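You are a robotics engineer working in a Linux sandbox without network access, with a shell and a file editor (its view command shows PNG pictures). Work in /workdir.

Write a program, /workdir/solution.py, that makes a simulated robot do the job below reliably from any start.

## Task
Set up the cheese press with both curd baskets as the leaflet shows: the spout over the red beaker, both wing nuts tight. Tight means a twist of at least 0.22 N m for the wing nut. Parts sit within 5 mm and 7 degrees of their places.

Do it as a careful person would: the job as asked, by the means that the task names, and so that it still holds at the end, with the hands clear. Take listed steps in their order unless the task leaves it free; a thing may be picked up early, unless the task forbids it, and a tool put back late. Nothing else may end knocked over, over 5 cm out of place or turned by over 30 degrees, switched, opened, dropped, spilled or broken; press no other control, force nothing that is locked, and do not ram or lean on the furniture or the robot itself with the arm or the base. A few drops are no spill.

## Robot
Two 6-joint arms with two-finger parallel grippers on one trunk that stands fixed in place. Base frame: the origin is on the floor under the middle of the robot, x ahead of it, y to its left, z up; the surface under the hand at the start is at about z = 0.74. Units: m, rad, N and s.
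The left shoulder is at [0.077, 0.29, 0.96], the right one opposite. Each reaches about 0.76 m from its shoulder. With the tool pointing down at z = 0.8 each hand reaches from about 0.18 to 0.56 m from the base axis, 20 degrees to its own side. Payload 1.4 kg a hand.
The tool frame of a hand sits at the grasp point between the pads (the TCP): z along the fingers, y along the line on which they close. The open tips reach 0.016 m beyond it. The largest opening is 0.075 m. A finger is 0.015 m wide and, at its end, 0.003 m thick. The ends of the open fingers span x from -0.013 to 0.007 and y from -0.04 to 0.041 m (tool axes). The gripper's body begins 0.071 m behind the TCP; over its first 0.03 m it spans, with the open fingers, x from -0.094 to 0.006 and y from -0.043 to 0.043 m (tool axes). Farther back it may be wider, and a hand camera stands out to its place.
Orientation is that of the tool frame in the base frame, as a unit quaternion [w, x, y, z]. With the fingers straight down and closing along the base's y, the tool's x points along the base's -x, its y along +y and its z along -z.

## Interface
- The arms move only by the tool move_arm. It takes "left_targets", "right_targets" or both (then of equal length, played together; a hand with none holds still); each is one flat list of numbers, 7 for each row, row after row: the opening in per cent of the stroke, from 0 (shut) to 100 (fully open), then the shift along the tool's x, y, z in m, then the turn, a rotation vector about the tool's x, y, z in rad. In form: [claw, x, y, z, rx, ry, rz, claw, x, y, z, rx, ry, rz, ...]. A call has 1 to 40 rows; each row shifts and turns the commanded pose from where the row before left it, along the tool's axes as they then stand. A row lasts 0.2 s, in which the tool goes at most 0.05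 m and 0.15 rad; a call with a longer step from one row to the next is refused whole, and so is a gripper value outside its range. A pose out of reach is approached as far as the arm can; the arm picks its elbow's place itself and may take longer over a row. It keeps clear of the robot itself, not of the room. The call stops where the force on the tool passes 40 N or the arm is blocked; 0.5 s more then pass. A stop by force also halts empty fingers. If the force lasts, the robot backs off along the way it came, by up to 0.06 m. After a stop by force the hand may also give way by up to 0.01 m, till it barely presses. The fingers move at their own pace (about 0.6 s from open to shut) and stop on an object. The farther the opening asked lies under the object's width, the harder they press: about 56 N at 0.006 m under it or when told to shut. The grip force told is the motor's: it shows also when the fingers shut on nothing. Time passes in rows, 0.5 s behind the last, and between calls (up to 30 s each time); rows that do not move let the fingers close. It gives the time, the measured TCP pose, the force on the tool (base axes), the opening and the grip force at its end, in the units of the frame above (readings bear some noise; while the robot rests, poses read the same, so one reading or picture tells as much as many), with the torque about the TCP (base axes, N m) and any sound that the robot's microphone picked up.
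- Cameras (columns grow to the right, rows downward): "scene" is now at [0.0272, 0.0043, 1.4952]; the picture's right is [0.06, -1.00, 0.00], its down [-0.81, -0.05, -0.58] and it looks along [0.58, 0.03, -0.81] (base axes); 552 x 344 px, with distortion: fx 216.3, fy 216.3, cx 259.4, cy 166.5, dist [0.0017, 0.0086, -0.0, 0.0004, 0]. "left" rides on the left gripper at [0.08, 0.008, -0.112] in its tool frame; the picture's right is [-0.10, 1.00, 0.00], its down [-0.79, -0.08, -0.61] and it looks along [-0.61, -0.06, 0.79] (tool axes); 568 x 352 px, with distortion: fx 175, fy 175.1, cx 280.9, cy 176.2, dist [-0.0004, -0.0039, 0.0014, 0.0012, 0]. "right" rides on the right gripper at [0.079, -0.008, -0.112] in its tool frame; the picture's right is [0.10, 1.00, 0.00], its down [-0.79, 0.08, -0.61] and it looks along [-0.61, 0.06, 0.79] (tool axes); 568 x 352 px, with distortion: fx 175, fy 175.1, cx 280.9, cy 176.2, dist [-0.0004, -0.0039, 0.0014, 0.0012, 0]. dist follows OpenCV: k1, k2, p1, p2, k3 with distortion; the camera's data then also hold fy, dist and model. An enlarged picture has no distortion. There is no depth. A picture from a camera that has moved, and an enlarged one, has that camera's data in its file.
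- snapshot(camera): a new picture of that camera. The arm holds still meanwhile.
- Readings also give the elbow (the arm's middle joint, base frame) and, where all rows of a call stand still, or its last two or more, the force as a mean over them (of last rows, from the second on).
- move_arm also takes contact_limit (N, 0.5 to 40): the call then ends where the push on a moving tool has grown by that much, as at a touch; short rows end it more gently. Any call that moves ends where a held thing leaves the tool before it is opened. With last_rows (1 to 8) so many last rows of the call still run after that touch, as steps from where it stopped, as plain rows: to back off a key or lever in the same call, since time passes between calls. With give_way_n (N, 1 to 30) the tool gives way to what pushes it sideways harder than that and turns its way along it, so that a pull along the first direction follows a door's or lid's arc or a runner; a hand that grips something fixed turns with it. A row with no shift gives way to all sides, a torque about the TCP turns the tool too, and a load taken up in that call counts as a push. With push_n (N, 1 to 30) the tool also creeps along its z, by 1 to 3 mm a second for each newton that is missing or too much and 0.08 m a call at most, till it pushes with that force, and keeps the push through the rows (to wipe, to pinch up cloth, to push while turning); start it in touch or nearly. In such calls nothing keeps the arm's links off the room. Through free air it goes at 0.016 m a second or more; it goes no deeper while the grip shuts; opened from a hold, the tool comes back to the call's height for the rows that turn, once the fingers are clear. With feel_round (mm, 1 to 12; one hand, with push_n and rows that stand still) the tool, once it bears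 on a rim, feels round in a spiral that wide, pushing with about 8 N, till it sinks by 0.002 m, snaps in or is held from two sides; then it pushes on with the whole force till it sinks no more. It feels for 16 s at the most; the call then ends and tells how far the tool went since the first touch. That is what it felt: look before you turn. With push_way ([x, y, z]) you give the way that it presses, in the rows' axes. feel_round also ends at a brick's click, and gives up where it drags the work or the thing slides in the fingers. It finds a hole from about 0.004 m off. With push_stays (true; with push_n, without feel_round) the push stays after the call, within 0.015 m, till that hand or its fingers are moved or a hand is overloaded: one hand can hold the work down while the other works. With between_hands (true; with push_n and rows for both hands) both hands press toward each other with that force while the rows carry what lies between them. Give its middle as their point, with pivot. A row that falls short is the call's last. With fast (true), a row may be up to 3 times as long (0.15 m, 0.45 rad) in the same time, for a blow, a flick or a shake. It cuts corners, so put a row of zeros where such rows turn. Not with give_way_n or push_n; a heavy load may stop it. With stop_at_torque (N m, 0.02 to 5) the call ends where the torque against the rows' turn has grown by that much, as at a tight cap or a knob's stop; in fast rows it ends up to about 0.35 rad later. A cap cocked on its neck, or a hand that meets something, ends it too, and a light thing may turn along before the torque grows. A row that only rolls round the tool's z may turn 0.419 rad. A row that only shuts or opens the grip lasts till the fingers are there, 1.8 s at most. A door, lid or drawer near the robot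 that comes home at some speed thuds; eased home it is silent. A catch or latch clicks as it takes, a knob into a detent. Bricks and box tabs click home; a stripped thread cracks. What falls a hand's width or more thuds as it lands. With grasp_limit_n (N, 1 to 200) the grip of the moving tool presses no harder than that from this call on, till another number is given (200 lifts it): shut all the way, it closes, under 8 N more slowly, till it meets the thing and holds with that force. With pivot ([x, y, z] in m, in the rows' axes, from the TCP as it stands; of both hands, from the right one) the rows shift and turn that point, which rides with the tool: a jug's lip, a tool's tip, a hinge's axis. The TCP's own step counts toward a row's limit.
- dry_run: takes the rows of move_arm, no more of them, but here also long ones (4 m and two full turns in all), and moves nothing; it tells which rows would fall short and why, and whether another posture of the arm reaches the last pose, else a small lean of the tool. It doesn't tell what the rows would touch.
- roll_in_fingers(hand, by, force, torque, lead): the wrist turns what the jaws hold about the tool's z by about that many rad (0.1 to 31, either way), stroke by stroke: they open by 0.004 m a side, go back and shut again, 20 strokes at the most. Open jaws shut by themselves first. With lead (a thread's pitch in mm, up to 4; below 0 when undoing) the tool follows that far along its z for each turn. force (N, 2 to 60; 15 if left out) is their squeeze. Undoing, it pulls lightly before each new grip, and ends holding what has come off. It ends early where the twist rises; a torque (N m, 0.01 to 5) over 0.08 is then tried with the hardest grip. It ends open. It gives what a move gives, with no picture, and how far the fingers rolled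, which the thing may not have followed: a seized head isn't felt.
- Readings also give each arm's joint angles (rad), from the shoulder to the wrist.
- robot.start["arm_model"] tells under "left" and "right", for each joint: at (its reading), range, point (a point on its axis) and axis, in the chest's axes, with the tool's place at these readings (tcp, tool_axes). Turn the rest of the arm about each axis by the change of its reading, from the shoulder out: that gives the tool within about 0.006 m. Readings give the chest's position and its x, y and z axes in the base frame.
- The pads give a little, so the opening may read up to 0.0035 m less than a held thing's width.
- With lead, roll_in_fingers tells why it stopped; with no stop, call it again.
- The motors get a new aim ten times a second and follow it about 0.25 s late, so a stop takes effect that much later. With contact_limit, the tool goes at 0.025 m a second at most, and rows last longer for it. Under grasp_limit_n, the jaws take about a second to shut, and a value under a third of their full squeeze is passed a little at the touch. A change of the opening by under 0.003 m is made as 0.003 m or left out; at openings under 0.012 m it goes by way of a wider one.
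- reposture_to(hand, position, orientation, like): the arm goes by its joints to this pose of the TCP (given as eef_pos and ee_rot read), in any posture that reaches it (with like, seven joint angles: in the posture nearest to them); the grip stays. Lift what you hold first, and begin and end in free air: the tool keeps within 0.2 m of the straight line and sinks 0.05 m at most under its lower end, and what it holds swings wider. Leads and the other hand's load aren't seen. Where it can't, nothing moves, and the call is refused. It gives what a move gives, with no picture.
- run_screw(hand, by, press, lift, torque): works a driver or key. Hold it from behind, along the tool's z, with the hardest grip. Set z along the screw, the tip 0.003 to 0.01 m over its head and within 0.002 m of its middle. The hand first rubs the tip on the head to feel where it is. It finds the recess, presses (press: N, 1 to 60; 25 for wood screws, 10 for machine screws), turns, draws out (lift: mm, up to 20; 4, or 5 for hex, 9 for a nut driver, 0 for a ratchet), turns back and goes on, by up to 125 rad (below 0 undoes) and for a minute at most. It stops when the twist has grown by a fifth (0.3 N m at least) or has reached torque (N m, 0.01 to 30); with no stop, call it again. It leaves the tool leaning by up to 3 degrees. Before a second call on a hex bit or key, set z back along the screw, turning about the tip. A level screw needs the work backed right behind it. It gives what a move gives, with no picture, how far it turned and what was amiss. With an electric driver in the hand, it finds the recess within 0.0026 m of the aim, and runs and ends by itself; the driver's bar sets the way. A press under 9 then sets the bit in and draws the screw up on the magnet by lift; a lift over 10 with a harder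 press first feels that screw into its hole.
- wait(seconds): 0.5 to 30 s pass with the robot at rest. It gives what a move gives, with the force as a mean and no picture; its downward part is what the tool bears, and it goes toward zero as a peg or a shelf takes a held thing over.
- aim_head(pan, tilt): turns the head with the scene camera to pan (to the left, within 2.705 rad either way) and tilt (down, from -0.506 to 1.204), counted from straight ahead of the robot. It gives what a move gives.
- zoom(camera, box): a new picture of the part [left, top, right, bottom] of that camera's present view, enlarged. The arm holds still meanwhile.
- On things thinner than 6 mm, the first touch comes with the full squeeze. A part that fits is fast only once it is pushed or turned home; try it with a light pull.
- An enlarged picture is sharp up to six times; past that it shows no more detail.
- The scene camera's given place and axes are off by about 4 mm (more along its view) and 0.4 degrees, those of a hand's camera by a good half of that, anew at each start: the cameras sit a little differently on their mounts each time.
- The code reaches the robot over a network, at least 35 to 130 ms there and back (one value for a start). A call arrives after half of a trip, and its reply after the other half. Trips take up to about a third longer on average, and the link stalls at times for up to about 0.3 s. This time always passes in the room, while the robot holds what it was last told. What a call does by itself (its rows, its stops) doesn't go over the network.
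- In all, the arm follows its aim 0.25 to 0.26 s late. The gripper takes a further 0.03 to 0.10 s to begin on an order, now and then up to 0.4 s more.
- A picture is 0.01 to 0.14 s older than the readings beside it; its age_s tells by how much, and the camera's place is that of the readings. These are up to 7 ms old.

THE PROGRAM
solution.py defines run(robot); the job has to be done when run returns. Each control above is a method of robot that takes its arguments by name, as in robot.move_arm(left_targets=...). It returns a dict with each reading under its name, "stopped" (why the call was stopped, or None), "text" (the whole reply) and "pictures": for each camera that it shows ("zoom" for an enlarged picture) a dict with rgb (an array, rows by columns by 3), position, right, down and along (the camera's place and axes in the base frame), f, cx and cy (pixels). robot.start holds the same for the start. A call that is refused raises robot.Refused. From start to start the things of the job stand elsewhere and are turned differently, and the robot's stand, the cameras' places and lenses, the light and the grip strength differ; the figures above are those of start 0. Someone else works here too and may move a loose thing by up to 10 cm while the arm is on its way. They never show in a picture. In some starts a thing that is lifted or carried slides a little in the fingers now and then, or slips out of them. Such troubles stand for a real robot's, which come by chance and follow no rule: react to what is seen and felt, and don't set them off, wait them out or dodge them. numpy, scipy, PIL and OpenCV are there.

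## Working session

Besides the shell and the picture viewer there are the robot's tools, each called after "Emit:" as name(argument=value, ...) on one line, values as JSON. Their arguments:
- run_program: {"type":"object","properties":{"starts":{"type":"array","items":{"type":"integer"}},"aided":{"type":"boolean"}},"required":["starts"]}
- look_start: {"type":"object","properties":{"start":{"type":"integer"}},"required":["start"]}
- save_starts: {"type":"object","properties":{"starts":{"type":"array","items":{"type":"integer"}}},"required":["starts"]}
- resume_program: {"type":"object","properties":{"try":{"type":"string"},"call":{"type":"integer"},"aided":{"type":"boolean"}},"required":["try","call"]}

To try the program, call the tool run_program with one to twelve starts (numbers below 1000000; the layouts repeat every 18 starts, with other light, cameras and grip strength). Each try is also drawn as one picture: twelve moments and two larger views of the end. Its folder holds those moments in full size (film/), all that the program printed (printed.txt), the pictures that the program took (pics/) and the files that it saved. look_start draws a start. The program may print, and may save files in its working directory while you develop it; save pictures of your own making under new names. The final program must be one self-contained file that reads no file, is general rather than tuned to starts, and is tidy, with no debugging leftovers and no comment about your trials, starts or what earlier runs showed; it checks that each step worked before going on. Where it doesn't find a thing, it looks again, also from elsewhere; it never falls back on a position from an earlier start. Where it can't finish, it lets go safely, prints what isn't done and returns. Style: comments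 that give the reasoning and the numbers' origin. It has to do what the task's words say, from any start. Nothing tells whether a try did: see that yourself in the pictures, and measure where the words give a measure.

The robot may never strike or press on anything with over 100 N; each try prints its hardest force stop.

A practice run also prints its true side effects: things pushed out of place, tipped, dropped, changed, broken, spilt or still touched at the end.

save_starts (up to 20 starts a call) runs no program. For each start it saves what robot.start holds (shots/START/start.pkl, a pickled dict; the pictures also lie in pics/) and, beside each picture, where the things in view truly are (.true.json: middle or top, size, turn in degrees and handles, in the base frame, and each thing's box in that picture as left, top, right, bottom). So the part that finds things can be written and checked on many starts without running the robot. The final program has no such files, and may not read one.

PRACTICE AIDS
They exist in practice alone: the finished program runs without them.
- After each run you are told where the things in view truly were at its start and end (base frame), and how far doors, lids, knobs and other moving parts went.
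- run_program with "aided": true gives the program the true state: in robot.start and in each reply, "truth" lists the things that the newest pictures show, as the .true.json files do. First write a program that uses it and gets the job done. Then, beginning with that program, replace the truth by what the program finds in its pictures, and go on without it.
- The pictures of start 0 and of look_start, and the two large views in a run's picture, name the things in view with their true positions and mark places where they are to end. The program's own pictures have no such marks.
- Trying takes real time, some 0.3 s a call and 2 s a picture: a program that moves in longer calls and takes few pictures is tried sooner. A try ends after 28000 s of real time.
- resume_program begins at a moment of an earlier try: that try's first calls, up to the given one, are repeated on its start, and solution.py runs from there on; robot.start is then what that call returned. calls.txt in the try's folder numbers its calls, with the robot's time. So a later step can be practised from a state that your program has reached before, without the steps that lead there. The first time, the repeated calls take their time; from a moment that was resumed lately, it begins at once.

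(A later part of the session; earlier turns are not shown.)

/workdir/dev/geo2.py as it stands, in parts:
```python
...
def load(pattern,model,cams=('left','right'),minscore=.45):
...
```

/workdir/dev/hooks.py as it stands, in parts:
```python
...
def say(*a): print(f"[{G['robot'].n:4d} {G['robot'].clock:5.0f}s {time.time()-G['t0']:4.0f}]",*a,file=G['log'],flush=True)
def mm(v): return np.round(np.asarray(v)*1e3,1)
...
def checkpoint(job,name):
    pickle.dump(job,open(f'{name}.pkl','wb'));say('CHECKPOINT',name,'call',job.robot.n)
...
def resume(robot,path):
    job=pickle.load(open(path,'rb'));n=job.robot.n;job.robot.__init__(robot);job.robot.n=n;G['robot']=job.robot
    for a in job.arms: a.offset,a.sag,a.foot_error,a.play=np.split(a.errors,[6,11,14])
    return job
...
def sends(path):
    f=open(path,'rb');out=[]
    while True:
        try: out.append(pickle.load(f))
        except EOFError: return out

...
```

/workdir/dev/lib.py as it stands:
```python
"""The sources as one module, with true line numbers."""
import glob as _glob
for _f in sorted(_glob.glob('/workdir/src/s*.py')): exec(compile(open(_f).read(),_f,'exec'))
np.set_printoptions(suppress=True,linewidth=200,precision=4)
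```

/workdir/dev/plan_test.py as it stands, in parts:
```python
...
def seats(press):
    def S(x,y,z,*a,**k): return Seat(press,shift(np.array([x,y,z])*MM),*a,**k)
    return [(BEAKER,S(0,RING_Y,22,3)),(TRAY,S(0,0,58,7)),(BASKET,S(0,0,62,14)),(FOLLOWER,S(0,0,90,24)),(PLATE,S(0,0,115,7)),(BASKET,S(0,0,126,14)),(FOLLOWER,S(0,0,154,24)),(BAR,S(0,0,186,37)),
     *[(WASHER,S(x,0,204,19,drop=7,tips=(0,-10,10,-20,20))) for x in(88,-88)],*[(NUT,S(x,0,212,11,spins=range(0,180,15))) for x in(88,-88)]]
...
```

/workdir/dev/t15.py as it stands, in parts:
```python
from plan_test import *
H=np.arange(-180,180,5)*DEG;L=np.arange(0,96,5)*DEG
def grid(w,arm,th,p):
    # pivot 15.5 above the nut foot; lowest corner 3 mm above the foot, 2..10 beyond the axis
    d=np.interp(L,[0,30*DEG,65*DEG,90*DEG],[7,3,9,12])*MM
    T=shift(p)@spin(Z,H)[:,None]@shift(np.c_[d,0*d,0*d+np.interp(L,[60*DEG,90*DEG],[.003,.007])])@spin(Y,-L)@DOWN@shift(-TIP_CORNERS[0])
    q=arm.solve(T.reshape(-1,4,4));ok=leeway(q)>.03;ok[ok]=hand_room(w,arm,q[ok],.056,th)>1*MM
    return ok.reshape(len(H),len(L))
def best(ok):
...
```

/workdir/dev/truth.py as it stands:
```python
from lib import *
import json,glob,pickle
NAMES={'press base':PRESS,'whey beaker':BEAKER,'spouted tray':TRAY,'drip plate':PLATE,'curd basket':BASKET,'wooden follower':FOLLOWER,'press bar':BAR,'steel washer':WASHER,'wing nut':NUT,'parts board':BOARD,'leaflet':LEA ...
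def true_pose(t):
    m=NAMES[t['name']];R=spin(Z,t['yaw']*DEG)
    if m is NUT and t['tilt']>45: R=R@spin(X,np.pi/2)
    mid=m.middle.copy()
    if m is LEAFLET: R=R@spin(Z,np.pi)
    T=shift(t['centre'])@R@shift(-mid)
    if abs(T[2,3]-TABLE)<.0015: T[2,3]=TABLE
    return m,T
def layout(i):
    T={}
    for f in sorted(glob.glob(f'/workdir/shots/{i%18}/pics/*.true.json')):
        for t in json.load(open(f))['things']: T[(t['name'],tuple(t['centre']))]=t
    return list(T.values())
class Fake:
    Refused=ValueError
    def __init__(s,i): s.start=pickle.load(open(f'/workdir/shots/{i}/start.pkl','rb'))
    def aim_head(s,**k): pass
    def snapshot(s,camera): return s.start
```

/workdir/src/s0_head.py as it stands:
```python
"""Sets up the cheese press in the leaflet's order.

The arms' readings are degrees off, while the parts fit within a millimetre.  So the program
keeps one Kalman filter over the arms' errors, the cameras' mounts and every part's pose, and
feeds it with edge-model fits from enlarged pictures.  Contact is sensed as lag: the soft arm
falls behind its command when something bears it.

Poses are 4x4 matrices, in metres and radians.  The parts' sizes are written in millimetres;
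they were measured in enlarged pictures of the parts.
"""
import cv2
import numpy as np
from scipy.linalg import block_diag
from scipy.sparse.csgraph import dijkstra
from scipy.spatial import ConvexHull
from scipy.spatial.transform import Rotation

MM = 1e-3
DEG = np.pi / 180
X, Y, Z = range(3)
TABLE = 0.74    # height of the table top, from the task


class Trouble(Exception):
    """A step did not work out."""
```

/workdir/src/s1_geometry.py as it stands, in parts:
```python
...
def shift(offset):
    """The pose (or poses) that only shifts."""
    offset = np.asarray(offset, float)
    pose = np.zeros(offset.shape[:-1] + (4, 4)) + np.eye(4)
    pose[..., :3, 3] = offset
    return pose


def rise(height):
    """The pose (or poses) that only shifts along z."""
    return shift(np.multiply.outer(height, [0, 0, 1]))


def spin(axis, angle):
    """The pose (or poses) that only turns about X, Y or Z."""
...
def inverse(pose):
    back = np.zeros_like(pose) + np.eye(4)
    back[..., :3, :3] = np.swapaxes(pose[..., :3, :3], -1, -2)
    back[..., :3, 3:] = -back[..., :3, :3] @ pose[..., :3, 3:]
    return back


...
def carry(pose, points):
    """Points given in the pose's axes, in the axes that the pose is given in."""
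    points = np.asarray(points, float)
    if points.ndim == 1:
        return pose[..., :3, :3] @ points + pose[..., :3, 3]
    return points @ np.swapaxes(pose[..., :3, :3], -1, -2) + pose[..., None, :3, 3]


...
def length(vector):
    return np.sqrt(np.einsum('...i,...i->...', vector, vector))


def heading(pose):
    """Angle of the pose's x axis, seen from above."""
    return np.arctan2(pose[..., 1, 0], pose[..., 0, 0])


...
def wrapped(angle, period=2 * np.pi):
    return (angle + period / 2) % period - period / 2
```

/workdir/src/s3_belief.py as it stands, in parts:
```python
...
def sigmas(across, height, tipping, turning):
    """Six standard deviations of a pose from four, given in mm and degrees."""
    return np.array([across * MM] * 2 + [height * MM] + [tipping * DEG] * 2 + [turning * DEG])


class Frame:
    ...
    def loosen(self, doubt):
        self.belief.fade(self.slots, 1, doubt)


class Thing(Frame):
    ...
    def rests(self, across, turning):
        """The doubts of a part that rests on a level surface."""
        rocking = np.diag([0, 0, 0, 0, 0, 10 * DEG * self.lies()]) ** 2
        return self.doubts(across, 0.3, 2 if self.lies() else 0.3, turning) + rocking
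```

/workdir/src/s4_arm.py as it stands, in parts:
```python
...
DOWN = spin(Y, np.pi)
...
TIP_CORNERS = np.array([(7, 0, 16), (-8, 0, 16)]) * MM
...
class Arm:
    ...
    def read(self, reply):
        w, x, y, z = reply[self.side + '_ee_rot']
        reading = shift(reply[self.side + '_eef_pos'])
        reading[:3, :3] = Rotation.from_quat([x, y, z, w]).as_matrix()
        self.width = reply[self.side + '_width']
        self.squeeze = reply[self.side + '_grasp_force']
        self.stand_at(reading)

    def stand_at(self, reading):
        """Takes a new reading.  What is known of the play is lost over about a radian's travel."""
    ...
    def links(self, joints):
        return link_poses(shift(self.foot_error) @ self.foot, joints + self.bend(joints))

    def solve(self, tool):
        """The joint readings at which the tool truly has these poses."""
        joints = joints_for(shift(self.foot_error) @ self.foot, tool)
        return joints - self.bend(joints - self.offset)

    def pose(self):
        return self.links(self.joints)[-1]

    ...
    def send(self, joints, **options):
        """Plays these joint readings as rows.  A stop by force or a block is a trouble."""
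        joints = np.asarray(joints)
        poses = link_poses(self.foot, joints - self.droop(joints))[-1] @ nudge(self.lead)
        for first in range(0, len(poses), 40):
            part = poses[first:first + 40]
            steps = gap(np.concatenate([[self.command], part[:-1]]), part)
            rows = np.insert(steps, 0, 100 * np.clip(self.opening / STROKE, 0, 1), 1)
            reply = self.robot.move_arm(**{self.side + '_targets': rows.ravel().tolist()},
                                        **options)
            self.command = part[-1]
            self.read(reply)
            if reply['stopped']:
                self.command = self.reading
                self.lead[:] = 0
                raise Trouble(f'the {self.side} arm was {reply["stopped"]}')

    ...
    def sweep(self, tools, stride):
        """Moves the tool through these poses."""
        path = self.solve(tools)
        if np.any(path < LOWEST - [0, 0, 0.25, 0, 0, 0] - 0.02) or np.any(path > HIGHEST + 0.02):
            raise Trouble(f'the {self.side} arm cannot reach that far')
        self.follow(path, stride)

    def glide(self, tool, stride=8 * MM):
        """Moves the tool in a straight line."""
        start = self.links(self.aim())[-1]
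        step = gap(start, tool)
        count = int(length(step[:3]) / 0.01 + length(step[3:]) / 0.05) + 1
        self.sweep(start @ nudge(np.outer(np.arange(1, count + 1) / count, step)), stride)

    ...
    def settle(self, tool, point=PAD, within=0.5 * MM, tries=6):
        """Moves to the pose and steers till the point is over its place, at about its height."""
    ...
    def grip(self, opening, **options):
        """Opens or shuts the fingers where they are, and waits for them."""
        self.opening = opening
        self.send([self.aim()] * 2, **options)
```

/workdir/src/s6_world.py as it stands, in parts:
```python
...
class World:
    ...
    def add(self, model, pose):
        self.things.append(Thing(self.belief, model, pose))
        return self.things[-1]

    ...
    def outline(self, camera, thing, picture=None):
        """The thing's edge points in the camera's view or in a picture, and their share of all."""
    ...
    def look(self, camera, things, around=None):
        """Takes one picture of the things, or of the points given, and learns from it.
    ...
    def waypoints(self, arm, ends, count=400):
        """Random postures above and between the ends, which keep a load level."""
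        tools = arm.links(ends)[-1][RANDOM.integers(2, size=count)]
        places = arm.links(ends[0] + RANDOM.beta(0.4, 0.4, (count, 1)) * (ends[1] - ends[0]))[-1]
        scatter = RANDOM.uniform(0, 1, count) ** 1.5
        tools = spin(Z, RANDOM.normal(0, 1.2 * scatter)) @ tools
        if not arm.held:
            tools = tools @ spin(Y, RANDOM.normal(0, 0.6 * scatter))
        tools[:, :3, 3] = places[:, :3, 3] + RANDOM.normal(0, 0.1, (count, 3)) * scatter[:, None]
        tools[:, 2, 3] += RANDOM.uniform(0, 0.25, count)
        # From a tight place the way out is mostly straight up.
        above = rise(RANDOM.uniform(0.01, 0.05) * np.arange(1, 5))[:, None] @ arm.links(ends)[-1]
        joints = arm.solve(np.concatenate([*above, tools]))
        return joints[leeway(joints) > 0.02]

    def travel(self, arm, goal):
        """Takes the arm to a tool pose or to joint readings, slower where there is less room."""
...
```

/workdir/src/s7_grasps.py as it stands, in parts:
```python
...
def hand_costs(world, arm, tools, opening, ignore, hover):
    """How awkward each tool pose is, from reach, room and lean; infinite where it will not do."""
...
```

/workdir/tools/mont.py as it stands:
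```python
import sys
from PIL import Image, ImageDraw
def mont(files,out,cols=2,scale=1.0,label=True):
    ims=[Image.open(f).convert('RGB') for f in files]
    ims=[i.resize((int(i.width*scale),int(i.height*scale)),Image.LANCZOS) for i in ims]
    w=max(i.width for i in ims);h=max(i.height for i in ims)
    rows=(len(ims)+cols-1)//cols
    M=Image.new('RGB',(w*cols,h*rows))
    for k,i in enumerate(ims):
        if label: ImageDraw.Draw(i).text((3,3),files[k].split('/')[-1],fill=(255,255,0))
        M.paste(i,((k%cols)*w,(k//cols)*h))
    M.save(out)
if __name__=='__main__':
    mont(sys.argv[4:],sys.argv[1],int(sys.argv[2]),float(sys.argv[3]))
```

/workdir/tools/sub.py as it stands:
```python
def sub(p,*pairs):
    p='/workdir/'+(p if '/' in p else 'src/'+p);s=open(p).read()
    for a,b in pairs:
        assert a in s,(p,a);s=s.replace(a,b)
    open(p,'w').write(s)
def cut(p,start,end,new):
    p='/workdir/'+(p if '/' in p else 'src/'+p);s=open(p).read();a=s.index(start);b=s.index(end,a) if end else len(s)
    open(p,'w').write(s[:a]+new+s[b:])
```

```bash
cd /workdir
python - <<'E'
import sys;sys.path.insert(0,'tools')
from sub import *
sub('s0_head.py',('''    """A step did not work out."""
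''','''    """A step did not work out."""


class Slip(Trouble):
    """What the fingers held has left them."""
'''))
sub('s4_arm.py',("""        self.stand_at(reading)

    def stand_at""","""        self.wrench = np.r_[reply[self.side + '_force'], reply[self.side + '_moment']]
        self.stand_at(reading)

    def stand_at"""),
("""                raise Trouble(f'the {self.side} arm was {reply["stopped"]}')""",
"""                kind = Slip if 'left the tool' in reply['stopped'] else Trouble
                raise kind(f'the {self.side} arm was {reply["stopped"]}')"""))
sub('s6_world.py',("""        # From a tight place the way out is mostly straight up.
        above = rise(RANDOM.uniform(0.01, 0.05) * np.arange(1, 5))[:, None] @ arm.links(ends)[-1]
        joints = arm.solve(np.concatenate([*above, tools]))""","""        # From a tight place the way out is mostly straight up, or straight back.
        steps, at = RANDOM.uniform(0.01, 0.05) * np.arange(1, 5)[:, None], arm.links(ends)[-1]
        joints = arm.solve(np.concatenate([*rise(steps) @ at, *at @ rise(-steps), tools]))"""))
open('src/s8_swing.py','w').write('''

# ---------------------------------------------------------------------------- wing nuts
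# The hand straddles the nut with its closing line level, shuts, and swings clockwise about the rod.
# It holds the nut either by the wings' tips or by the hub, where the wings lie between the
# fingers with 19 degrees of play.  Shut on wings that are 26 degrees or more ahead of the closing
# line, the fingers wedge them on into that hold.

PITCH = 1.25 * MM   # of an M8 thread
STRADDLE = 58 * MM
NOTCH = 5 * DEG     # a swing is planned in such steps


class Swing:
    """The widest swing of one hand about a nut.

    Far from the shoulder the wrist's ranges allow it only if the lean changes on the way.
    """

    def __init__(self, world, arm, nut):
        self.arm, self.nut = arm, nut
        bearing = np.arctan2(*(nut.pose() - arm.foot)[1::-1, 3])
        headings, leans = bearing - np.arange(-30, 31) * NOTCH, np.arange(17) * NOTCH
        costs = hand_costs(world, arm, self.poses(headings[:, None], leans), STRADDLE, nut, 0)
        changes = np.abs(np.subtract.outer(leans, leans)) / NOTCH
        tolls = np.where(changes < 2.5, 0.05 * changes ** 2, np.inf)
        best, paths = (0, []), [(0, [])] * len(leans)
        for row, gains in enumerate(1 - costs / 10):
            offers = np.array([worth for worth, _ in paths]) - tolls
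            paths = [(offer.max() + gain, paths[offer.argmax()][1] + [(row, column)])
                     if gain > -np.inf else (0, [])
                     for column, (offer, gain) in enumerate(zip(offers, gains))]
            best = max(best, *paths)
        rows, columns = np.array(best[1] or [(0, 0)]).T
        # Half a turn brings the wings round to where they were, so more is of no use.
        count = min(len(rows), 35)
        window = np.convolve(costs[rows, columns], np.ones(count), 'valid')
        kept = slice(window.argmin(), window.argmin() + count)
        self.start, self.leans = headings[rows[kept][0]], leans[columns[kept]]
        self.span, self.cost = (count - 1) * NOTCH, window.min() / count

    def poses(self, headings, leans):
        """Tool poses with the fingers' lowest corner 3 mm over the washer, centred on the hub."""
        beyond = np.interp(leans, np.array([0, 30, 45, 65, 90]) * DEG, [-7.5, -3, 1, 8, 12])
        above = np.interp(leans, np.array([60, 90]) * DEG, [3, 7])
        return (shift(self.nut.pose()[:3, 3]) @ spin(Z, headings)
                @ shift(np.stack([beyond, 0 * beyond, above], -1) * MM)
                @ spin(Y, -leans) @ DOWN @ shift(-TIP_CORNERS[0]))

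    def tool(self, swung):
        """The tool's pose (or poses) after it has swung so far."""
        return self.poses(self.start - swung,
                          np.interp(swung, np.arange(len(self.leans)) * NOTCH, self.leans))

    def move(self, start, end):
        swung = np.linspace(start, end, int(abs(end - start) / NOTCH) + 2)[1:]
        self.arm.sweep(self.tool(swung), 12 * MM)

    def ahead(self, swung):
        """How far the wings are ahead of the closing line, from -12 to 168 degrees."""
        angle = self.start - swung + np.pi / 2 - heading(self.nut.pose())
        return (angle + 12 * DEG) % np.pi - 12 * DEG

    def bite(self):
        """How far the hand has to swing before it can get a hold of the nut."""
        ahead = self.ahead(0)
        return max(0, ahead - (5 if ahead < 30 * DEG else 100) * DEG)

    def twist(self):
        """The torque on the tool about the nut's axis, as the motors tell it."""
        lever = self.arm.pose()[:3, 3] - self.nut.pose()[:3, 3]
        return self.arm.wrench[5] + np.cross(lever, self.arm.wrench[:3])[2]
''')
open('dev/t15.py','w').write('''from plan_test import *
for i in map(int,sys.argv[1:]) if sys.argv[1:] else range(18):
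    w=Job(Fake(i));press=[w.add(*true_pose(t)) for t in layout(i) if t['name']=='press base'][0];nuts=[]
    for m,s in seats(press): th=w.add(m,s.pose()@rise(-.006*(m is NUT)));nuts=nuts[-1:]+[th]
    for th in nuts:
        s=max([Swing(w,arm,th) for arm in w.arms],key=lambda s:s.span-.1*s.cost)
        print(i,s.arm.side[0],'%.2f span %.0f cost %.1f'%(length((th.pose()-s.arm.foot)[:2,3]),s.span/DEG,s.cost),' '.join('%.0f'%x for x in s.leans[::2]/DEG))
''')
E
time python dev/t15.py
```

```text
0 l 0.33 span 170 cost 0.7 5 5 5 5 5 5 5 5 5 5 5 5 5 5 5 5 0 0
0 l 0.41 span 170 cost 0.8 10 15 15 15 15 15 15 15 15 15 15 15 15 15 15 15 15 10
1 l 0.41 span 170 cost 0.8 10 15 15 15 15 15 15 15 15 15 15 15 15 15 15 15 15 10
1 l 0.54 span 140 cost 1.5 75 55 45 40 35 35 35 35 35 35 40 45 55 65 75
2 l 0.29 span 170 cost 0.7 5 5 5 5 5 5 5 5 5 5 5 5 5 5 5 5 5 5
2 l 0.44 span 170 cost 0.9 15 20 20 20 20 20 20 20 20 20 20 20 20 20 20 20 20 15
3 l 0.42 span 170 cost 0.8 15 15 15 15 15 15 15 15 15 15 15 15 15 15 15 15 10 0
3 l 0.47 span 150 cost 0.9 30 30 25 25 25 25 25 25 25 25 25 25 25 25 30 30
4 l 0.51 span 130 cost 1.1 55 45 35 35 35 35 35 35 35 35 35 35 35 40
4 l 0.44 span 160 cost 0.9 20 20 20 20 20 20 20 20 20 20 20 20 20 20 20 20 20
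5 l 0.39 span 170 cost 0.8 10 10 10 10 10 10 10 10 10 10 10 10 10 10 10 10 5 0
5 r 0.45 span 160 cost 0.9 25 25 25 25 25 25 25 25 25 25 25 25 25 25 25 25 25
6 r 0.53 span 140 cost 1.3 70 60 50 40 40 40 40 40 40 40 40 40 50 60 70
6 l 0.50 span 150 cost 1.1 60 50 40 30 30 30 30 30 30 30 30 30 35 40 50 60
7 r 0.56 span 140 cost 1.6 80 70 60 50 40 40 40 40 40 40 40 50 60 70 80
7 l 0.52 span 140 cost 1.2 55 45 40 35 35 35 35 35 35 35 35 35 40 45 55
8 l 0.46 span 150 cost 0.9 25 25 25 25 25 25 25 25 25 25 25 25 25 25 25 25
8 l 0.39 span 170 cost 0.8 10 10 10 10 10 10 10 10 10 10 10 10 10 10 10 5 0 0
9 l 0.47 span 150 cost 0.9 30 30 25 25 25 25 25 25 25 25 25 25 25 25 30 30
9 l 0.31 span 170 cost 0.7 5 5 5 5 5 5 5 5 5 5 5 5 5 5 5 5 5 5
10 r 0.41 span 170 cost 0.8 10 15 15 15 15 15 15 15 15 15 15 15 15 15 15 15 15 10
10 l 0.32 span 170 cost 0.7 5 5 5 5 5 5 5 5 5 5 5 5 5 5 5 5 5 5
11 l 0.46 span 160 cost 0.9 35 30 25 25 25 25 25 25 25 25 25 25 25 25 25 30 35
11 l 0.39 span 170 cost 0.8 10 10 10 10 10 10 10 10 10 10 10 10 10 10 10 5 0 0
12 l 0.53 span 140 cost 1.3 70 60 50 40 35 35 35 35 35 35 35 40 50 60 70
12 l 0.36 span 170 cost 0.7 5 10 10 10 10 10 10 10 10 10 10 10 10 10 10 10 10 5
13 l 0.60 span 70 cost 1.6 45 45 45 50 50 60 70 80
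13 l 0.44 span 170 cost 0.9 10 15 15 15 15 15 15 15 15 15 15 15 15 15 15 15 15 10
14 l 0.39 span 170 cost 0.8 10 10 10 10 10 10 10 10 10 10 10 10 10 10 10 10 10 5
14 l 0.34 span 170 cost 0.7 10 10 10 10 10 10 10 10 10 10 10 10 10 5 5 0 0 0
15 l 0.49 span 150 cost 1.0 45 35 30 30 30 30 30 30 30 30 30 30 30 30 35 45
15 l 0.43 span 170 cost 0.9 10 15 15 15 15 15 15 15 15 15 15 15 15 15 15 15 15 10
16 l 0.57 span 100 cost 1.6 40 40 40 40 40 40 45 45 55 65 75
16 l 0.43 span 170 cost 0.8 10 15 15 15 15 15 15 15 15 15 15 15 15 15 15 15 15 10
17 l 0.40 span 170 cost 0.8 10 10 10 10 10 10 10 10 10 10 10 10 10 10 10 10 10 10
17 l 0.34 span 170 cost 0.7 10 10 10 10 10 10 10 10 10 10 10 10 10 5 5 5 0 0
real	0m5.224s
user	0m9.691s
sys	0m0.365s
```

```bash
cd /workdir; cat > solution.py <<'E'
import sys;sys.path.insert(0,'/workdir/dev')
from hooks import *
def run(robot):
    job=resume(robot,'/workdir/runs/024_start1/both.pkl');P=job.press
    arm,R=job.arms
    for a in job.arms: a.read(robot.start);a.lead[:]=0
    th=min(job.all(NUT),key=lambda t:-t.pose()[0,3])
    s=Swing(job,arm,th);say('span',s.span/DEG)
    def true(th):
        t=job.robot.snapshot(camera='scene')['truth']+job.robot.zoom(camera='left',box=[140,88,424,264])['truth'];p=[x for x in t if x['name']=='press base'][0]
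        t=min([x for x in t if x['name']=='wing nut'],key=lambda x:length(x['centre']-th.pose()[:3,3]));return t['yaw'],t['centre'],p['yaw'],p['centre'][:2]
    at=s.span/2
    job.travel(arm,s.tool(at)@rise(-.03));arm.glide(s.tool(at))
    hard=0
    for k in range(20):
        s.move(at,0);at=0
        th.loosen(np.diag(sigmas(.1,.3,.1,10)**2));P.loosen(P.rests(.5,.3));job.look(arm.camera,[th,P])
        b=s.bite()
        if b: s.move(0,b);at=b
        arm.settle(s.tool(at),within=1*MM)
        y=true(th);phi=lambda y,at:round(np.degrees(wrapped(s.start-at+np.pi/2-y[0]*DEG-78*DEG,np.pi))+78)
        say('STROKE',k,'bite %.0f'%(b/DEG),'est ahead %.0f'%(s.ahead(at)/DEG),'true',phi(y,at),y,'foot',mm((inverse(P.pose())@th.pose())[2,3]))
        try: arm.grip(0,grasp_limit_n=40)
        except Slip: say('slip')
        say('   pinched: ahead',phi(true(th),at),'w',mm(arm.width),'twist %.2f'%s.twist())
        out=[];tw=[]
        while at<s.span-.01:
            nxt=min(s.span,at+(20 if k<8 else 10)*DEG)
            try: s.move(at,nxt)
            except Slip: out.append('S')
            at=nxt;tw.append(s.twist())
            out.append(f"{s.twist():.2f}/{arm.wrench[5]:.2f}/{np.degrees(wrapped(heading(arm.pose()@spin(Z,np.pi/2))-heading(s.tool(at)@spin(Z,np.pi/2)))):.1f}/{mm(arm.width)}")
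            if tw[-1]>1.5: break
        y2=true(th);say('   ',' '.join(out),'end ahead',phi(y2,at),y2)
        turned=wrapped(y2[0]*DEG-heading(th.pose())+150*DEG,np.pi)-150*DEG
        th.local=th.local@spin(Z,turned)@rise(turned/2/np.pi*PITCH)
        try: arm.grip(STRADDLE)
        except Slip: pass
        checkpoint(job,f's{k}')
        hard+=max(tw)>.7
        if hard>1: break
E
```

```text
(no output)
```

Emit:
resume_program(try="024_start1", call=1007, aided=true)

```text
start 1: the program crashed; ended at 1162 s after 45 calls; force stops 0; side effects: none; picture: runs/025_start1/film.png
truly, at the start (base frame, m): press base middle [0.451, 0.06, 0.851], turned -175.0 degrees; whey beaker middle [0.286, 0.012, 0.756], turned -163.0 degrees; spouted tray middle [0.298, -0.145, 0.749], turned -156.0 degrees; drip plate middle [0.519, -0.15, 0.752], turned -104.0 degrees; curd basket middle [0.287, 0.241, 0.766], turned 110.0 degrees; wooden follower middle [0.28, 0.418, 0.756], turned -92.0 degrees; curd basket middle [0.487, 0.249, 0.766], turned 9.0 degrees; wooden follower middle [0.559, 0.427, 0.756], turned -32.0 degrees; press bar middle [0.548, -0.377, 0.749], turned -176.0 degrees; steel washer middle [0.36, -0.291, 0.757], turned -93.0 degrees; steel washer middle [0.407, -0.293, 0.757], turned -93.0 degrees; wing nut middle [0.492, -0.257, 0.748], turned -90.0 degrees; wing nut middle [0.312, -0.288, 0.759], turned -93.0 degrees; parts board middle [0.335, -0.289, 0.748], turned -93.0 degrees
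truly, at the end (base frame, m): press base middle [0.45, 0.058, 0.851], turned -175.0 degrees; whey beaker middle [0.445, 0.117, 0.779], turned 36.0 degrees; spouted tray middle [0.451, 0.045, 0.807], turned -175.0 degrees; drip plate middle [0.454, 0.035, 0.867], turned -128.0 degrees; curd basket middle [0.452, 0.033, 0.828], turned -119.0 degrees; curd basket middle [0.453, 0.033, 0.892], turned -11.0 degrees; wooden follower middle [0.452, 0.034, 0.91], turned -85.0 degrees; press bar middle [0.452, 0.035, 0.935], turned -174.0 degrees; steel washer middle [0.539, 0.042, 0.945], turned -122.0 degrees; wing nut middle [0.54, 0.042, 0.963], turned -113.0 degrees; wing nut middle [0.364, 0.027, 0.957], turned 57.0 degrees; leaflet middle [0.784, 0.048, 0.873], turned -106.0 degrees; parts board middle [0.335, -0.289, 0.748], turned -93.0 degrees
Traceback (most recent call last):
  File "solution.py", line 20, in run
    arm.settle(s.tool(at),within=1*MM)
    ~~~~~~~~~~^^^^^^^^^^^^^^^^^^^^^^^^
  File "/workdir/dev/hooks.py", line 44, in g
    r=f(self,*a,**k);say(name,fmt(self,r,*a,**k));return r
  File "/workdir/src/s4_arm.py", line 251, in settle
    self.glide(tool)
    ~~~~~~~~~~^^^^^^
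  File "/workdir/src/s4_arm.py", line 232, in glide
    self.sweep(start @ nudge(np.outer(np.arange(1, count + 1) / count, step)), stride)
    ~~~~~~~~~~^^^^^^^^^^^^^^^^^^^^^^^^^^^^^^^^^^^^^^^^^^^^^^^^^^^^^^^^^^^^^^^^^^^^^^^^
  File "/workdir/src/s4_arm.py", line 224, in sweep
    raise Trouble(f'the {self.side} arm cannot reach that far')
lib.Trouble: the left arm cannot reach that far
```

```bash
cd /workdir; grep -v '      miss' runs/025_start1/log.txt | cut -c1-260 | head -50
```

```text
[1007  1110s    7] span 140.0
[1008  1112s    8] travel left to [0.521 0.052 0.997] q [-0.5   0.41 -0.21 -1.01  0.01  0.14]
[1011  1116s   11]   fit 1 left wing nut n=91 sc=0.80 d=[ 0.7 -2.5  0.2] [-0.  -0.   0.7] chi=2.2 sig=[1.3 1.1 1.3]
[1011  1116s   11]   fit 1 left press n=57 sc=0.52 d=[ 1.  -1.4 -0.2] [-0.3 -0.2 -0. ] chi=2.0 sig=[1.2 1.1 0.5]
[1011  1116s   11]   JOLT 1 left press n=57 sc=0.59 d=[-1.5 -0.2 -0. ] [ 0.1  0.  -1.2] chi=0.4 sig=[4.7 4.2 0.6]
[1015  1121s   14] settle left miss [-0.2  0.2  0.5] 0.75
[1017  1121s   15] STROKE 0 bite 22 est ahead 5 true 6 (104.0, [0.54, 0.042, 0.964], -175.0, [0.45, 0.058]) foot 214.1
[1018  1123s   18] grip left 0.0 -> 42.9 35.0N
[1020  1123s   20]    pinched: ahead 6 w 42.9 twist 0.03
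[1028  1131s   42]     0.17/0.16/0.8/42.9 0.15/0.15/0.5/42.9 0.14/0.14/0.7/42.9 0.17/0.12/0.9/42.9 0.11/0.13/1.4/42.9 0.13/0.07/1.5/42.9 end ahead 4 (-12.0, [0.54, 0.042, 0.964], -175.0, [0.45, 0.058])
[1029  1133s   44] grip left 58.0 -> 57.9 0.1N
[1029  1133s   44] CHECKPOINT s0 call 1029
[1031  1138s   47]   fit 2 left wing nut n=176 sc=0.82 d=[-0.3 -2.2  1.1] [-0.   0.2 -0.4] chi=2.2 sig=[1.1 1.4 1.3]
[1031  1138s   47]   fit 2 left press n=54 sc=0.67 d=[-0.7  1.2  0.1] [0.2 0.1 0.1] chi=2.2 sig=[0.9 1.2 0.5]
[1037  1145s   51] settle left miss [0.5 0.2 0.5] 0.71
[1039  1145s   52] STROKE 1 bite 44 est ahead 100 true 100 (-12.0, [0.54, 0.042, 0.964], -175.0, [0.45, 0.058]) foot 214.0
[1040  1148s   55] grip left 0.0 -> 15.4 37.5N
[1042  1148s   56]    pinched: ahead 100 w 15.4 twist 0.02
[1049  1154s   76]     0.12/0.13/0.9/15.6 0.14/0.12/1.2/15.4 0.17/0.17/1.7/15.4 0.19/0.11/2.0/15.2 0.07/0.09/2.9/15.2 end ahead 105 (-113.0, [0.54, 0.042, 0.963], -175.0, [0.45, 0.058])
[1050  1156s   77] grip left 58.0 -> 58.3 0.0N
[1050  1156s   77] CHECKPOINT s1 call 1050
[1052  1162s   81]   fit 3 left wing nut n=107 sc=0.27 d=[-0.1 -0.3  1.3] [ -0.1  -0.2 -10.4] chi=1.5 sig=[1.4 1.  1.3]
[1052  1162s   81]   JOLT 3 left wing nut n=107 sc=0.39 d=[-0.  -1.5  6.7] [-0.8 -0.8 -4.6] chi=4.3 sig=[1.8 1.4 1.6]
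[1052  1162s   81]   fit 3 left press n=56 sc=0.14 d=[ 0.5 -1.   0. ] [-0.1 -0.1 -0.1] chi=0.8 sig=[1.7 1.8 1. ]
[1052  1162s   81]   JOLT 3 left press n=56 sc=0.41 d=[ 2.3 -7.   0.4] [-0.7 -0.6 -8.6] chi=2.9 sig=[4.8 4.4 1. ]
```

```bash
cd /workdir; rm -f view/*; python tools/mont.py view/a.png 2 1 runs/025_start1/fits/00[123].jpg; python - <<'E'
import sys;sys.path.insert(0,'dev')
from hooks import *
for s in sends('runs/025_start1/sends.pkl')[-8:]: print(s['n'],s['cmd'].round(3),(s['q']-s['cmd']).round(3))
for k in (1,2,3):
    d=pickle.load(open(f'runs/025_start1/fits/00{k}_1.pkl','rb'));print(d['joints'][0].round(3))
E
```

```text
1040 [-0.587  0.571 -0.376 -0.903  0.356  0.515] [ 0.003 -0.004  0.003 -0.007 -0.011  0.023]
1043 [-0.53   0.51  -0.268 -1.026  0.107  0.185] [ 0.003 -0.006  0.005 -0.008 -0.006  0.028]
1044 [-0.469  0.52  -0.285 -1.009 -0.155 -0.132] [ 0.001 -0.017  0.028 -0.029 -0.004  0.035]
1045 [-0.415  0.604 -0.433 -0.85  -0.396 -0.469] [ 0.002 -0.019  0.033 -0.032 -0.003  0.044]
1046 [-0.334  0.68  -0.511 -0.755 -0.73  -0.828] [ 0.003 -0.019  0.034 -0.026 -0.003  0.051]
1047 [-0.25   0.895 -0.78  -0.463 -1.112 -1.217] [ 0.011 -0.059  0.107 -0.093 -0.001  0.085]
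1050 [-0.25   0.895 -0.78  -0.463 -1.112 -1.217] [ 0.002 -0.051  0.098 -0.113 -0.01   0.073]
1051 [-0.787  1.005 -0.943 -0.264  1.223  1.53 ] [ 0.005  0.051 -0.134  0.079 -0.029  0.043]
[-0.78   0.996 -0.937 -0.267  1.2    1.555]
[-0.783  0.998 -0.965 -0.243  1.219  1.556]
[-0.782  1.063 -1.086 -0.176  1.199  1.576]
```

View /workdir/view/a.png

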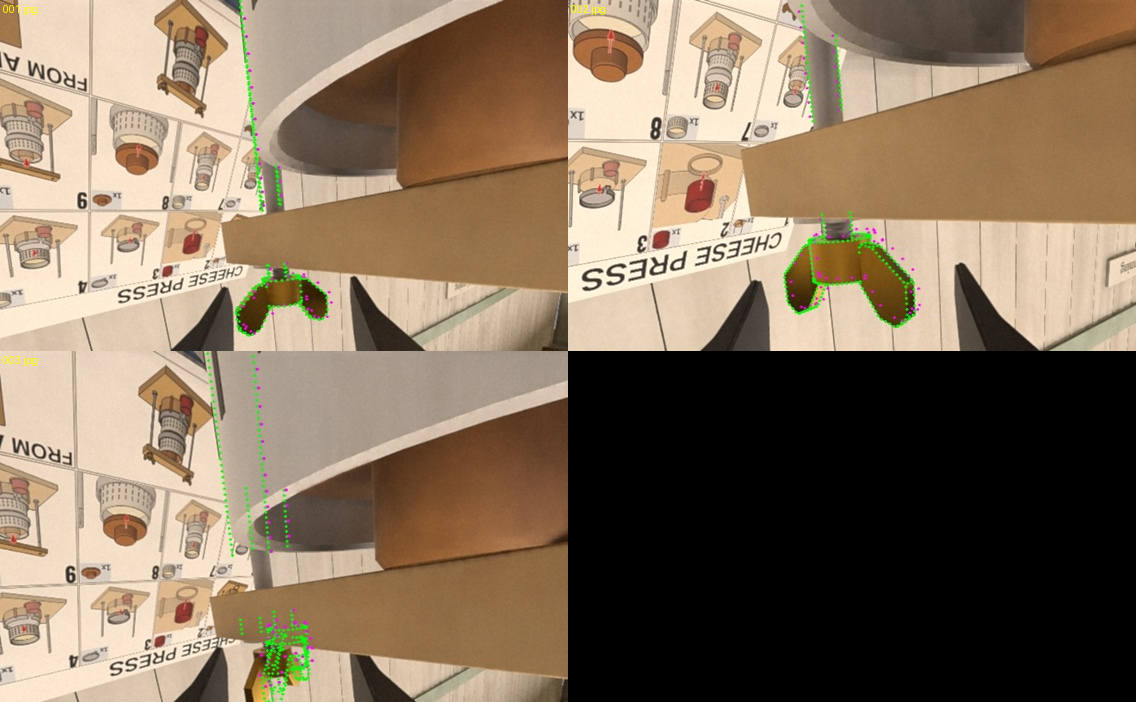

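```bash
cd /workdir; rm -f view/*; python - <<'E'
import sys;sys.path.insert(0,'dev')
from hooks import *
job=pickle.load(open('runs/025_start1/s1.pkl','rb'))
for a in job.arms: a.offset,a.sag,a.foot_error,a.play=np.split(a.errors,[6,11,14])
d=pickle.load(open('runs/025_start1/fits/003_1.pkl','rb'));im=cv2.imdecode(d['png'],1)
im=cv2.resize(im,None,fx=2,fy=2)
for th,c in((job.all(BAR)[0],(255,0,0)),(min(job.all(NUT),key=lambda t:-t.pose()[0,3]),(0,255,0)),*[(b,(255,0,255)) for b in job.all(BASKET)]):
    T=inverse(d['campose'])@th.pose();p=carry(T,th.model.outline(inverse(T)[:3,3],d['f'])[0]);p=p[p[:,2]>.02]
    for u in (p[:,:2]/p[:,2:]*d['f']+d['centre'])*2: cv2.circle(im,tuple(u.astype(int)),1,c,-1)
    print(th.model.name,(inverse(job.press.pose())@th.pose())[:3,3],heading(th.pose())/DEG)
cv2.imwrite('view/a.png',im[...,::-1]);print(d['campose'])
E
```

```text
bar [-0.0003 -0.0003  0.1863] -175.1945105427387
wing nut [-0.0868 -0.0001  0.2136] -113.00156546184365
basket [0.0004 0.001  0.0626] -125.33180944290572
basket [-0.0002  0.0011  0.1268] -15.393835677011765
[[-0.6583 -0.1618  0.7352  0.4358]
 [ 0.7493 -0.2348  0.6193 -0.0473]
 [ 0.0725  0.9585  0.2758  0.9363]
 [ 0.      0.      0.      1.    ]]
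```

View /workdir/view/a.png

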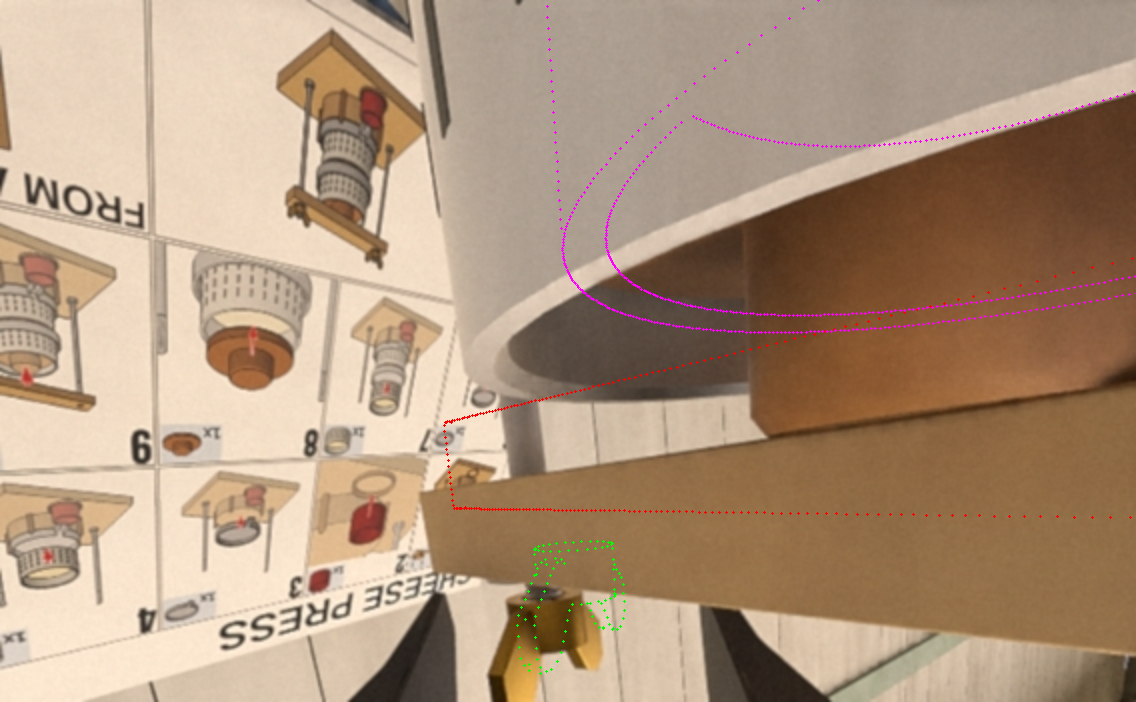

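```bash
cd /workdir; ls runs/025_start1; tail -5 runs/025_start1/calls.txt | cut -c1-300; ls runs/025_start1/pics | tail -4; for f in $(ls runs/025_start1/pics/*left*.json runs/025_start1/pics/*zoom*.json 2>/dev/null| grep -v true| sort | tail -2); do cat $f | tr -d ' \n' | cut -c1-500; echo; done; python - <<'E'
import sys;sys.path.insert(0,'dev')
from hooks import *
for k in (1,2,3):
    d=pickle.load(open(f'runs/025_start1/fits/00{k}_1.pkl','rb'));print(d['campose'][:3].round(4),d['f'])
for s in sends('runs/025_start1/sends.pkl'): print(s['n'],s['cmd'].round(2),(s['q']-s['cmd']).round(3),s['F'],s['M'])
E
```

```text
calls.txt
film
film.png
fits
log.txt
pics
printed.txt
s0.pkl
s1.pkl
sends.pkl
solution.py
1048 1154.5 s snapshot
1049 1154.6 s zoom
1050 1156.1 s move_arm
1051 1161.5 s move_arm
1052 1161.6 s zoom
1117_zoom.json
1117_zoom.png
1120_zoom.json
1120_zoom.png
{"position":[0.5488,0.1818,0.9527],"right":[0.9926,-0.0902,0.0819],"down":[-0.0582,0.2396,0.9692],"along":[-0.107,-0.9667,0.2326],"f":347.3,"cx":282.6,"cy":176.5,"age_s":0.135}

{"position":[0.4387,-0.0697,0.9478],"right":[-0.6807,0.724,-0.1123],"down":[-0.2834,-0.119,0.9516],"along":[0.6755,0.6796,0.2862],"f":318.5,"cx":293.6,"cy":327.7,"age_s":0.132}

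[[-0.6535 -0.1583  0.7402  0.4329]
 [ 0.7526 -0.2397  0.6133 -0.043 ]
 [ 0.0804  0.9579  0.2758  0.932 ]] 308.4
[[-0.6544 -0.1717  0.7364  0.4334]
 [ 0.7518 -0.2525  0.6092 -0.0417]
 [ 0.0814  0.9522  0.2943  0.9378]] 488.0
[[-0.6583 -0.1618  0.7352  0.4358]
 [ 0.7493 -0.2348  0.6193 -0.0473]
 [ 0.0725  0.9585  0.2758  0.9363]] 318.5
1008 [-0.51  0.42 -0.23 -0.98  0.01  0.11] [ 0.003 -0.011  0.019 -0.029 -0.009  0.026] [-9.7, 4.9, -4.7] [-0.04, -0.09, 0.06]
1009 [-0.51  0.5  -0.26 -1.03  0.01  0.11] [ 0.002 -0.012  0.017 -0.019 -0.008  0.029] [2.9, -1.2, 1.4] [0.12, 0.04, 0.0]
1010 [-0.78  0.96 -0.85 -0.35  1.22  1.5 ] [ 0.003  0.037 -0.074  0.079 -0.026  0.053] [-6.5, 11.0, -1.8] [-0.04, 0.18, 0.02]
1012 [-0.67  0.64 -0.45 -0.82  0.69  0.92] [ 0.002  0.013 -0.012  0.004 -0.014  0.031] [7.2, -9.5, 2.3] [0.04, 0.03, 0.09]
1013 [-0.67  0.64 -0.45 -0.81  0.69  0.92] [-0.     0.016 -0.02   0.015 -0.013  0.034] [2.6, -1.2, 2.3] [0.04, 0.1, -0.05]
1014 [-0.67  0.63 -0.43 -0.83  0.7   0.9 ] [-0.001  0.021 -0.032  0.026 -0.018  0.039] [-3.8, 2.9, -2.6] [-0.13, 0.0, -0.05]
1015 [-0.67  0.62 -0.42 -0.84  0.71  0.89] [ 0.     0.014 -0.021  0.014 -0.018  0.035] [3.0, -3.8, 0.9] [0.0, 0.06, 0.0]
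1018 [-0.67  0.62 -0.42 -0.84  0.71  0.89] [-0.     0.011 -0.013  0.015 -0.012  0.035] [0.2, -0.7, -0.4] [0.0, -0.05, 0.03]
1021 [-0.59  0.56 -0.37 -0.91  0.38  0.54] [-0.001  0.007 -0.006  0.009 -0.004  0.036] [1.1, -2.8, -0.5] [-0.04, -0.01, 0.16]
1022 [-0.53  0.5  -0.26 -1.04  0.13  0.22] [-0.001  0.006 -0.002  0.009 -0.005  0.031] [2.5, -1.9, 1.1] [-0.08, 0.0, 0.15]
1023 [-0.47  0.51 -0.27 -1.03 -0.14 -0.1 ] [ 0.    -0.005  0.018 -0.008 -0.004  0.033] [2.3, -2.3, -0.1] [0.03, 0.01, 0.14]
1024 [-0.41  0.59 -0.41 -0.88 -0.39 -0.43] [-0.001 -0.009  0.03  -0.016 -0.002  0.036] [-12.8, 5.1, -1.7] [-0.05, -0.13, 0.12]
1025 [-0.34  0.68 -0.54 -0.74 -0.69 -0.79] [ 0.001 -0.017  0.044 -0.03   0.003  0.045] [2.9, -1.2, 2.1] [0.19, 0.12, 0.13]
1026 [-0.24  0.93 -0.85 -0.41 -1.14 -1.24] [ 0.005 -0.052  0.107 -0.097 -0.007  0.064] [-14.0, -0.3, 0.5] [0.05, 0.01, 0.07]
1029 [-0.24  0.93 -0.85 -0.41 -1.14 -1.24] [ 0.005 -0.042  0.088 -0.097 -0.013  0.059] [-4.3, 1.1, -1.1] [0.07, 0.0, 0.04]
1030 [-0.79  0.95 -0.83 -0.35  1.24  1.5 ] [ 0.004  0.04  -0.099  0.083 -0.024  0.051] [-7.1, 13.0, -2.6] [-0.09, 0.09, -0.05]
1032 [-0.58  0.55 -0.35 -0.93  0.35  0.5 ] [-0.001  0.01  -0.007 -0.004 -0.003  0.031] [5.7, -4.1, 2.0] [0.05, 0.06, 0.07]
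1033 [-0.58  0.56 -0.35 -0.93  0.35  0.5 ] [-0.003  0.01  -0.008 -0.003 -0.     0.032] [2.6, -2.3, 1.0] [0.01, 0.0, 0.05]
1034 [-0.58  0.56 -0.36 -0.92  0.34  0.51] [ 0.001  0.005  0.003 -0.018 -0.009  0.027] [3.2, -2.9, 0.2] [-0.01, -0.04, 0.02]
1035 [-0.58  0.56 -0.38 -0.9   0.35  0.51] [ 0.003  0.001  0.005 -0.013 -0.014  0.023] [-1.5, 1.1, -1.6] [0.03, -0.03, 0.02]
1036 [-0.59  0.57 -0.38 -0.9   0.35  0.51] [ 0.002  0.    -0.009 -0.002 -0.013  0.025] [9.3, -6.0, 3.4] [0.05, 0.08, 0.08]
1037 [-0.59  0.57 -0.38 -0.9   0.36  0.52] [ 0.002 -0.002  0.001 -0.008 -0.015  0.025] [5.3, -4.2, 2.7] [0.04, 0.08, -0.03]
1040 [-0.59  0.57 -0.38 -0.9   0.36  0.52] [ 0.003 -0.004  0.003 -0.007 -0.011  0.023] [-0.7, 0.1, -0.4] [-0.01, 0.0, 0.02]
1043 [-0.53  0.51 -0.27 -1.03  0.11  0.18] [ 0.003 -0.006  0.005 -0.008 -0.006  0.028] [5.9, -3.6, 1.8] [0.02, 0.06, 0.13]
1044 [-0.47  0.52 -0.28 -1.01 -0.16 -0.13] [ 0.001 -0.017  0.028 -0.029 -0.004  0.035] [-5.1, 1.6, -2.6] [-0.1, 0.03, 0.12]
1045 [-0.42  0.6  -0.43 -0.85 -0.4  -0.47] [ 0.002 -0.019  0.033 -0.032 -0.003  0.044] [0.2, -0.7, 0.3] [-0.01, 0.08, 0.17]
1046 [-0.33  0.68 -0.51 -0.76 -0.73 -0.83] [ 0.003 -0.019  0.034 -0.026 -0.003  0.051] [-10.3, 2.7, -0.2] [0.07, -0.02, 0.11]
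1047 [-0.25  0.9  -0.78 -0.46 -1.11 -1.22] [ 0.011 -0.059  0.107 -0.093 -0.001  0.085] [3.0, 2.6, 1.2] [0.18, 0.07, 0.09]
1050 [-0.25  0.9  -0.78 -0.46 -1.11 -1.22] [ 0.002 -0.051  0.098 -0.113 -0.01   0.073] [-3.2, -0.4, -0.5] [0.06, 0.06, 0.04]
1051 [-0.79  1.   -0.94 -0.26  1.22  1.53] [ 0.005  0.051 -0.134  0.079 -0.029  0.043] [-6.8, 10.2, -2.2] [-0.13, 0.13, -0.11]
```

```bash
cd /workdir; python - <<'E'
import sys;sys.path.insert(0,'dev')
from hooks import *
job=pickle.load(open('runs/025_start1/s1.pkl','rb'))
for a in job.arms: a.offset,a.sag,a.foot_error,a.play=np.split(a.errors,[6,11,14])
arm=job.arms[0];S={s['n']:s for s in sends('runs/025_start1/sends.pkl')}
for k,n in ((1,1010),(2,1030),(3,1051)):
    d=pickle.load(open(f'runs/025_start1/fits/00{k}_1.pkl','rb'))
    for name,q in (('cmd',S[n]['cmd']),('end',S[n]['q']),('zoom',d['joints'][0])):
        print(k,name,mm((arm.links(q)[-1]@arm.camera.local)[:3,3]),mm(arm.links(q)[-1][:3,3]))
print(mm(arm.play),mm(arm.sag))
E
for f in runs/025_start1/pics/*zoom.json; do echo -n "$f "; grep -o '"age_s": *[0-9.]*' $f; done; grep -n "zoom" runs/025_start1/calls.txt | tail -12
```

```text
1 cmd [432.8 -39.3 930.9] [538.6  40.8 968.1]
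1 end [432.4 -42.3 931. ] [537.2  40.6 964.7]
1 zoom [433.  -42.5 931.9] [537.7  40.4 965.8]
2 cmd [430.4 -35.7 930.6] [536.3  43.2 969.9]
2 end [432.6 -40.7 935.8] [537.2  41.4 972.1]
2 zoom [433.4 -41.6 937.6] [537.7  40.8 974.1]
3 cmd [430.9 -40.4 929.5] [536.8  39.8 966.2]
3 end [435.5 -47.8 937.5] [539.7  36.  970.9]
3 zoom [435.8 -47.3 936.2] [539.9  36.5 970.2]
[ 0.  0.  0. -0. -0.  0.] [ 2.6  4.9  2.9 -2.1 -1.1]
runs/025_start1/pics/1075_zoom.json "age_s": 0.109
runs/025_start1/pics/1079_zoom.json "age_s": 0.128
runs/025_start1/pics/1085_zoom.json "age_s": 0.139
runs/025_start1/pics/1088_zoom.json "age_s": 0.114
runs/025_start1/pics/1096_zoom.json "age_s": 0.142
runs/025_start1/pics/1099_zoom.json "age_s": 0.122
runs/025_start1/pics/1107_zoom.json "age_s": 0.12
runs/025_start1/pics/1110_zoom.json "age_s": 0.112
runs/025_start1/pics/1117_zoom.json "age_s": 0.135
runs/025_start1/pics/1120_zoom.json "age_s": 0.132
989:989 1094.1 s zoom
990:990 1094.5 s zoom
1007:1007 1109.9 s zoom
1011:1011 1116.5 s zoom
1017:1017 1121.0 s zoom
1020:1020 1123.3 s zoom
1028:1028 1131.5 s zoom
1031:1031 1138.4 s zoom
1039:1039 1145.4 s zoom
1042:1042 1147.9 s zoom
1049:1049 1154.6 s zoom
1052:1052 1161.6 s zoom
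```

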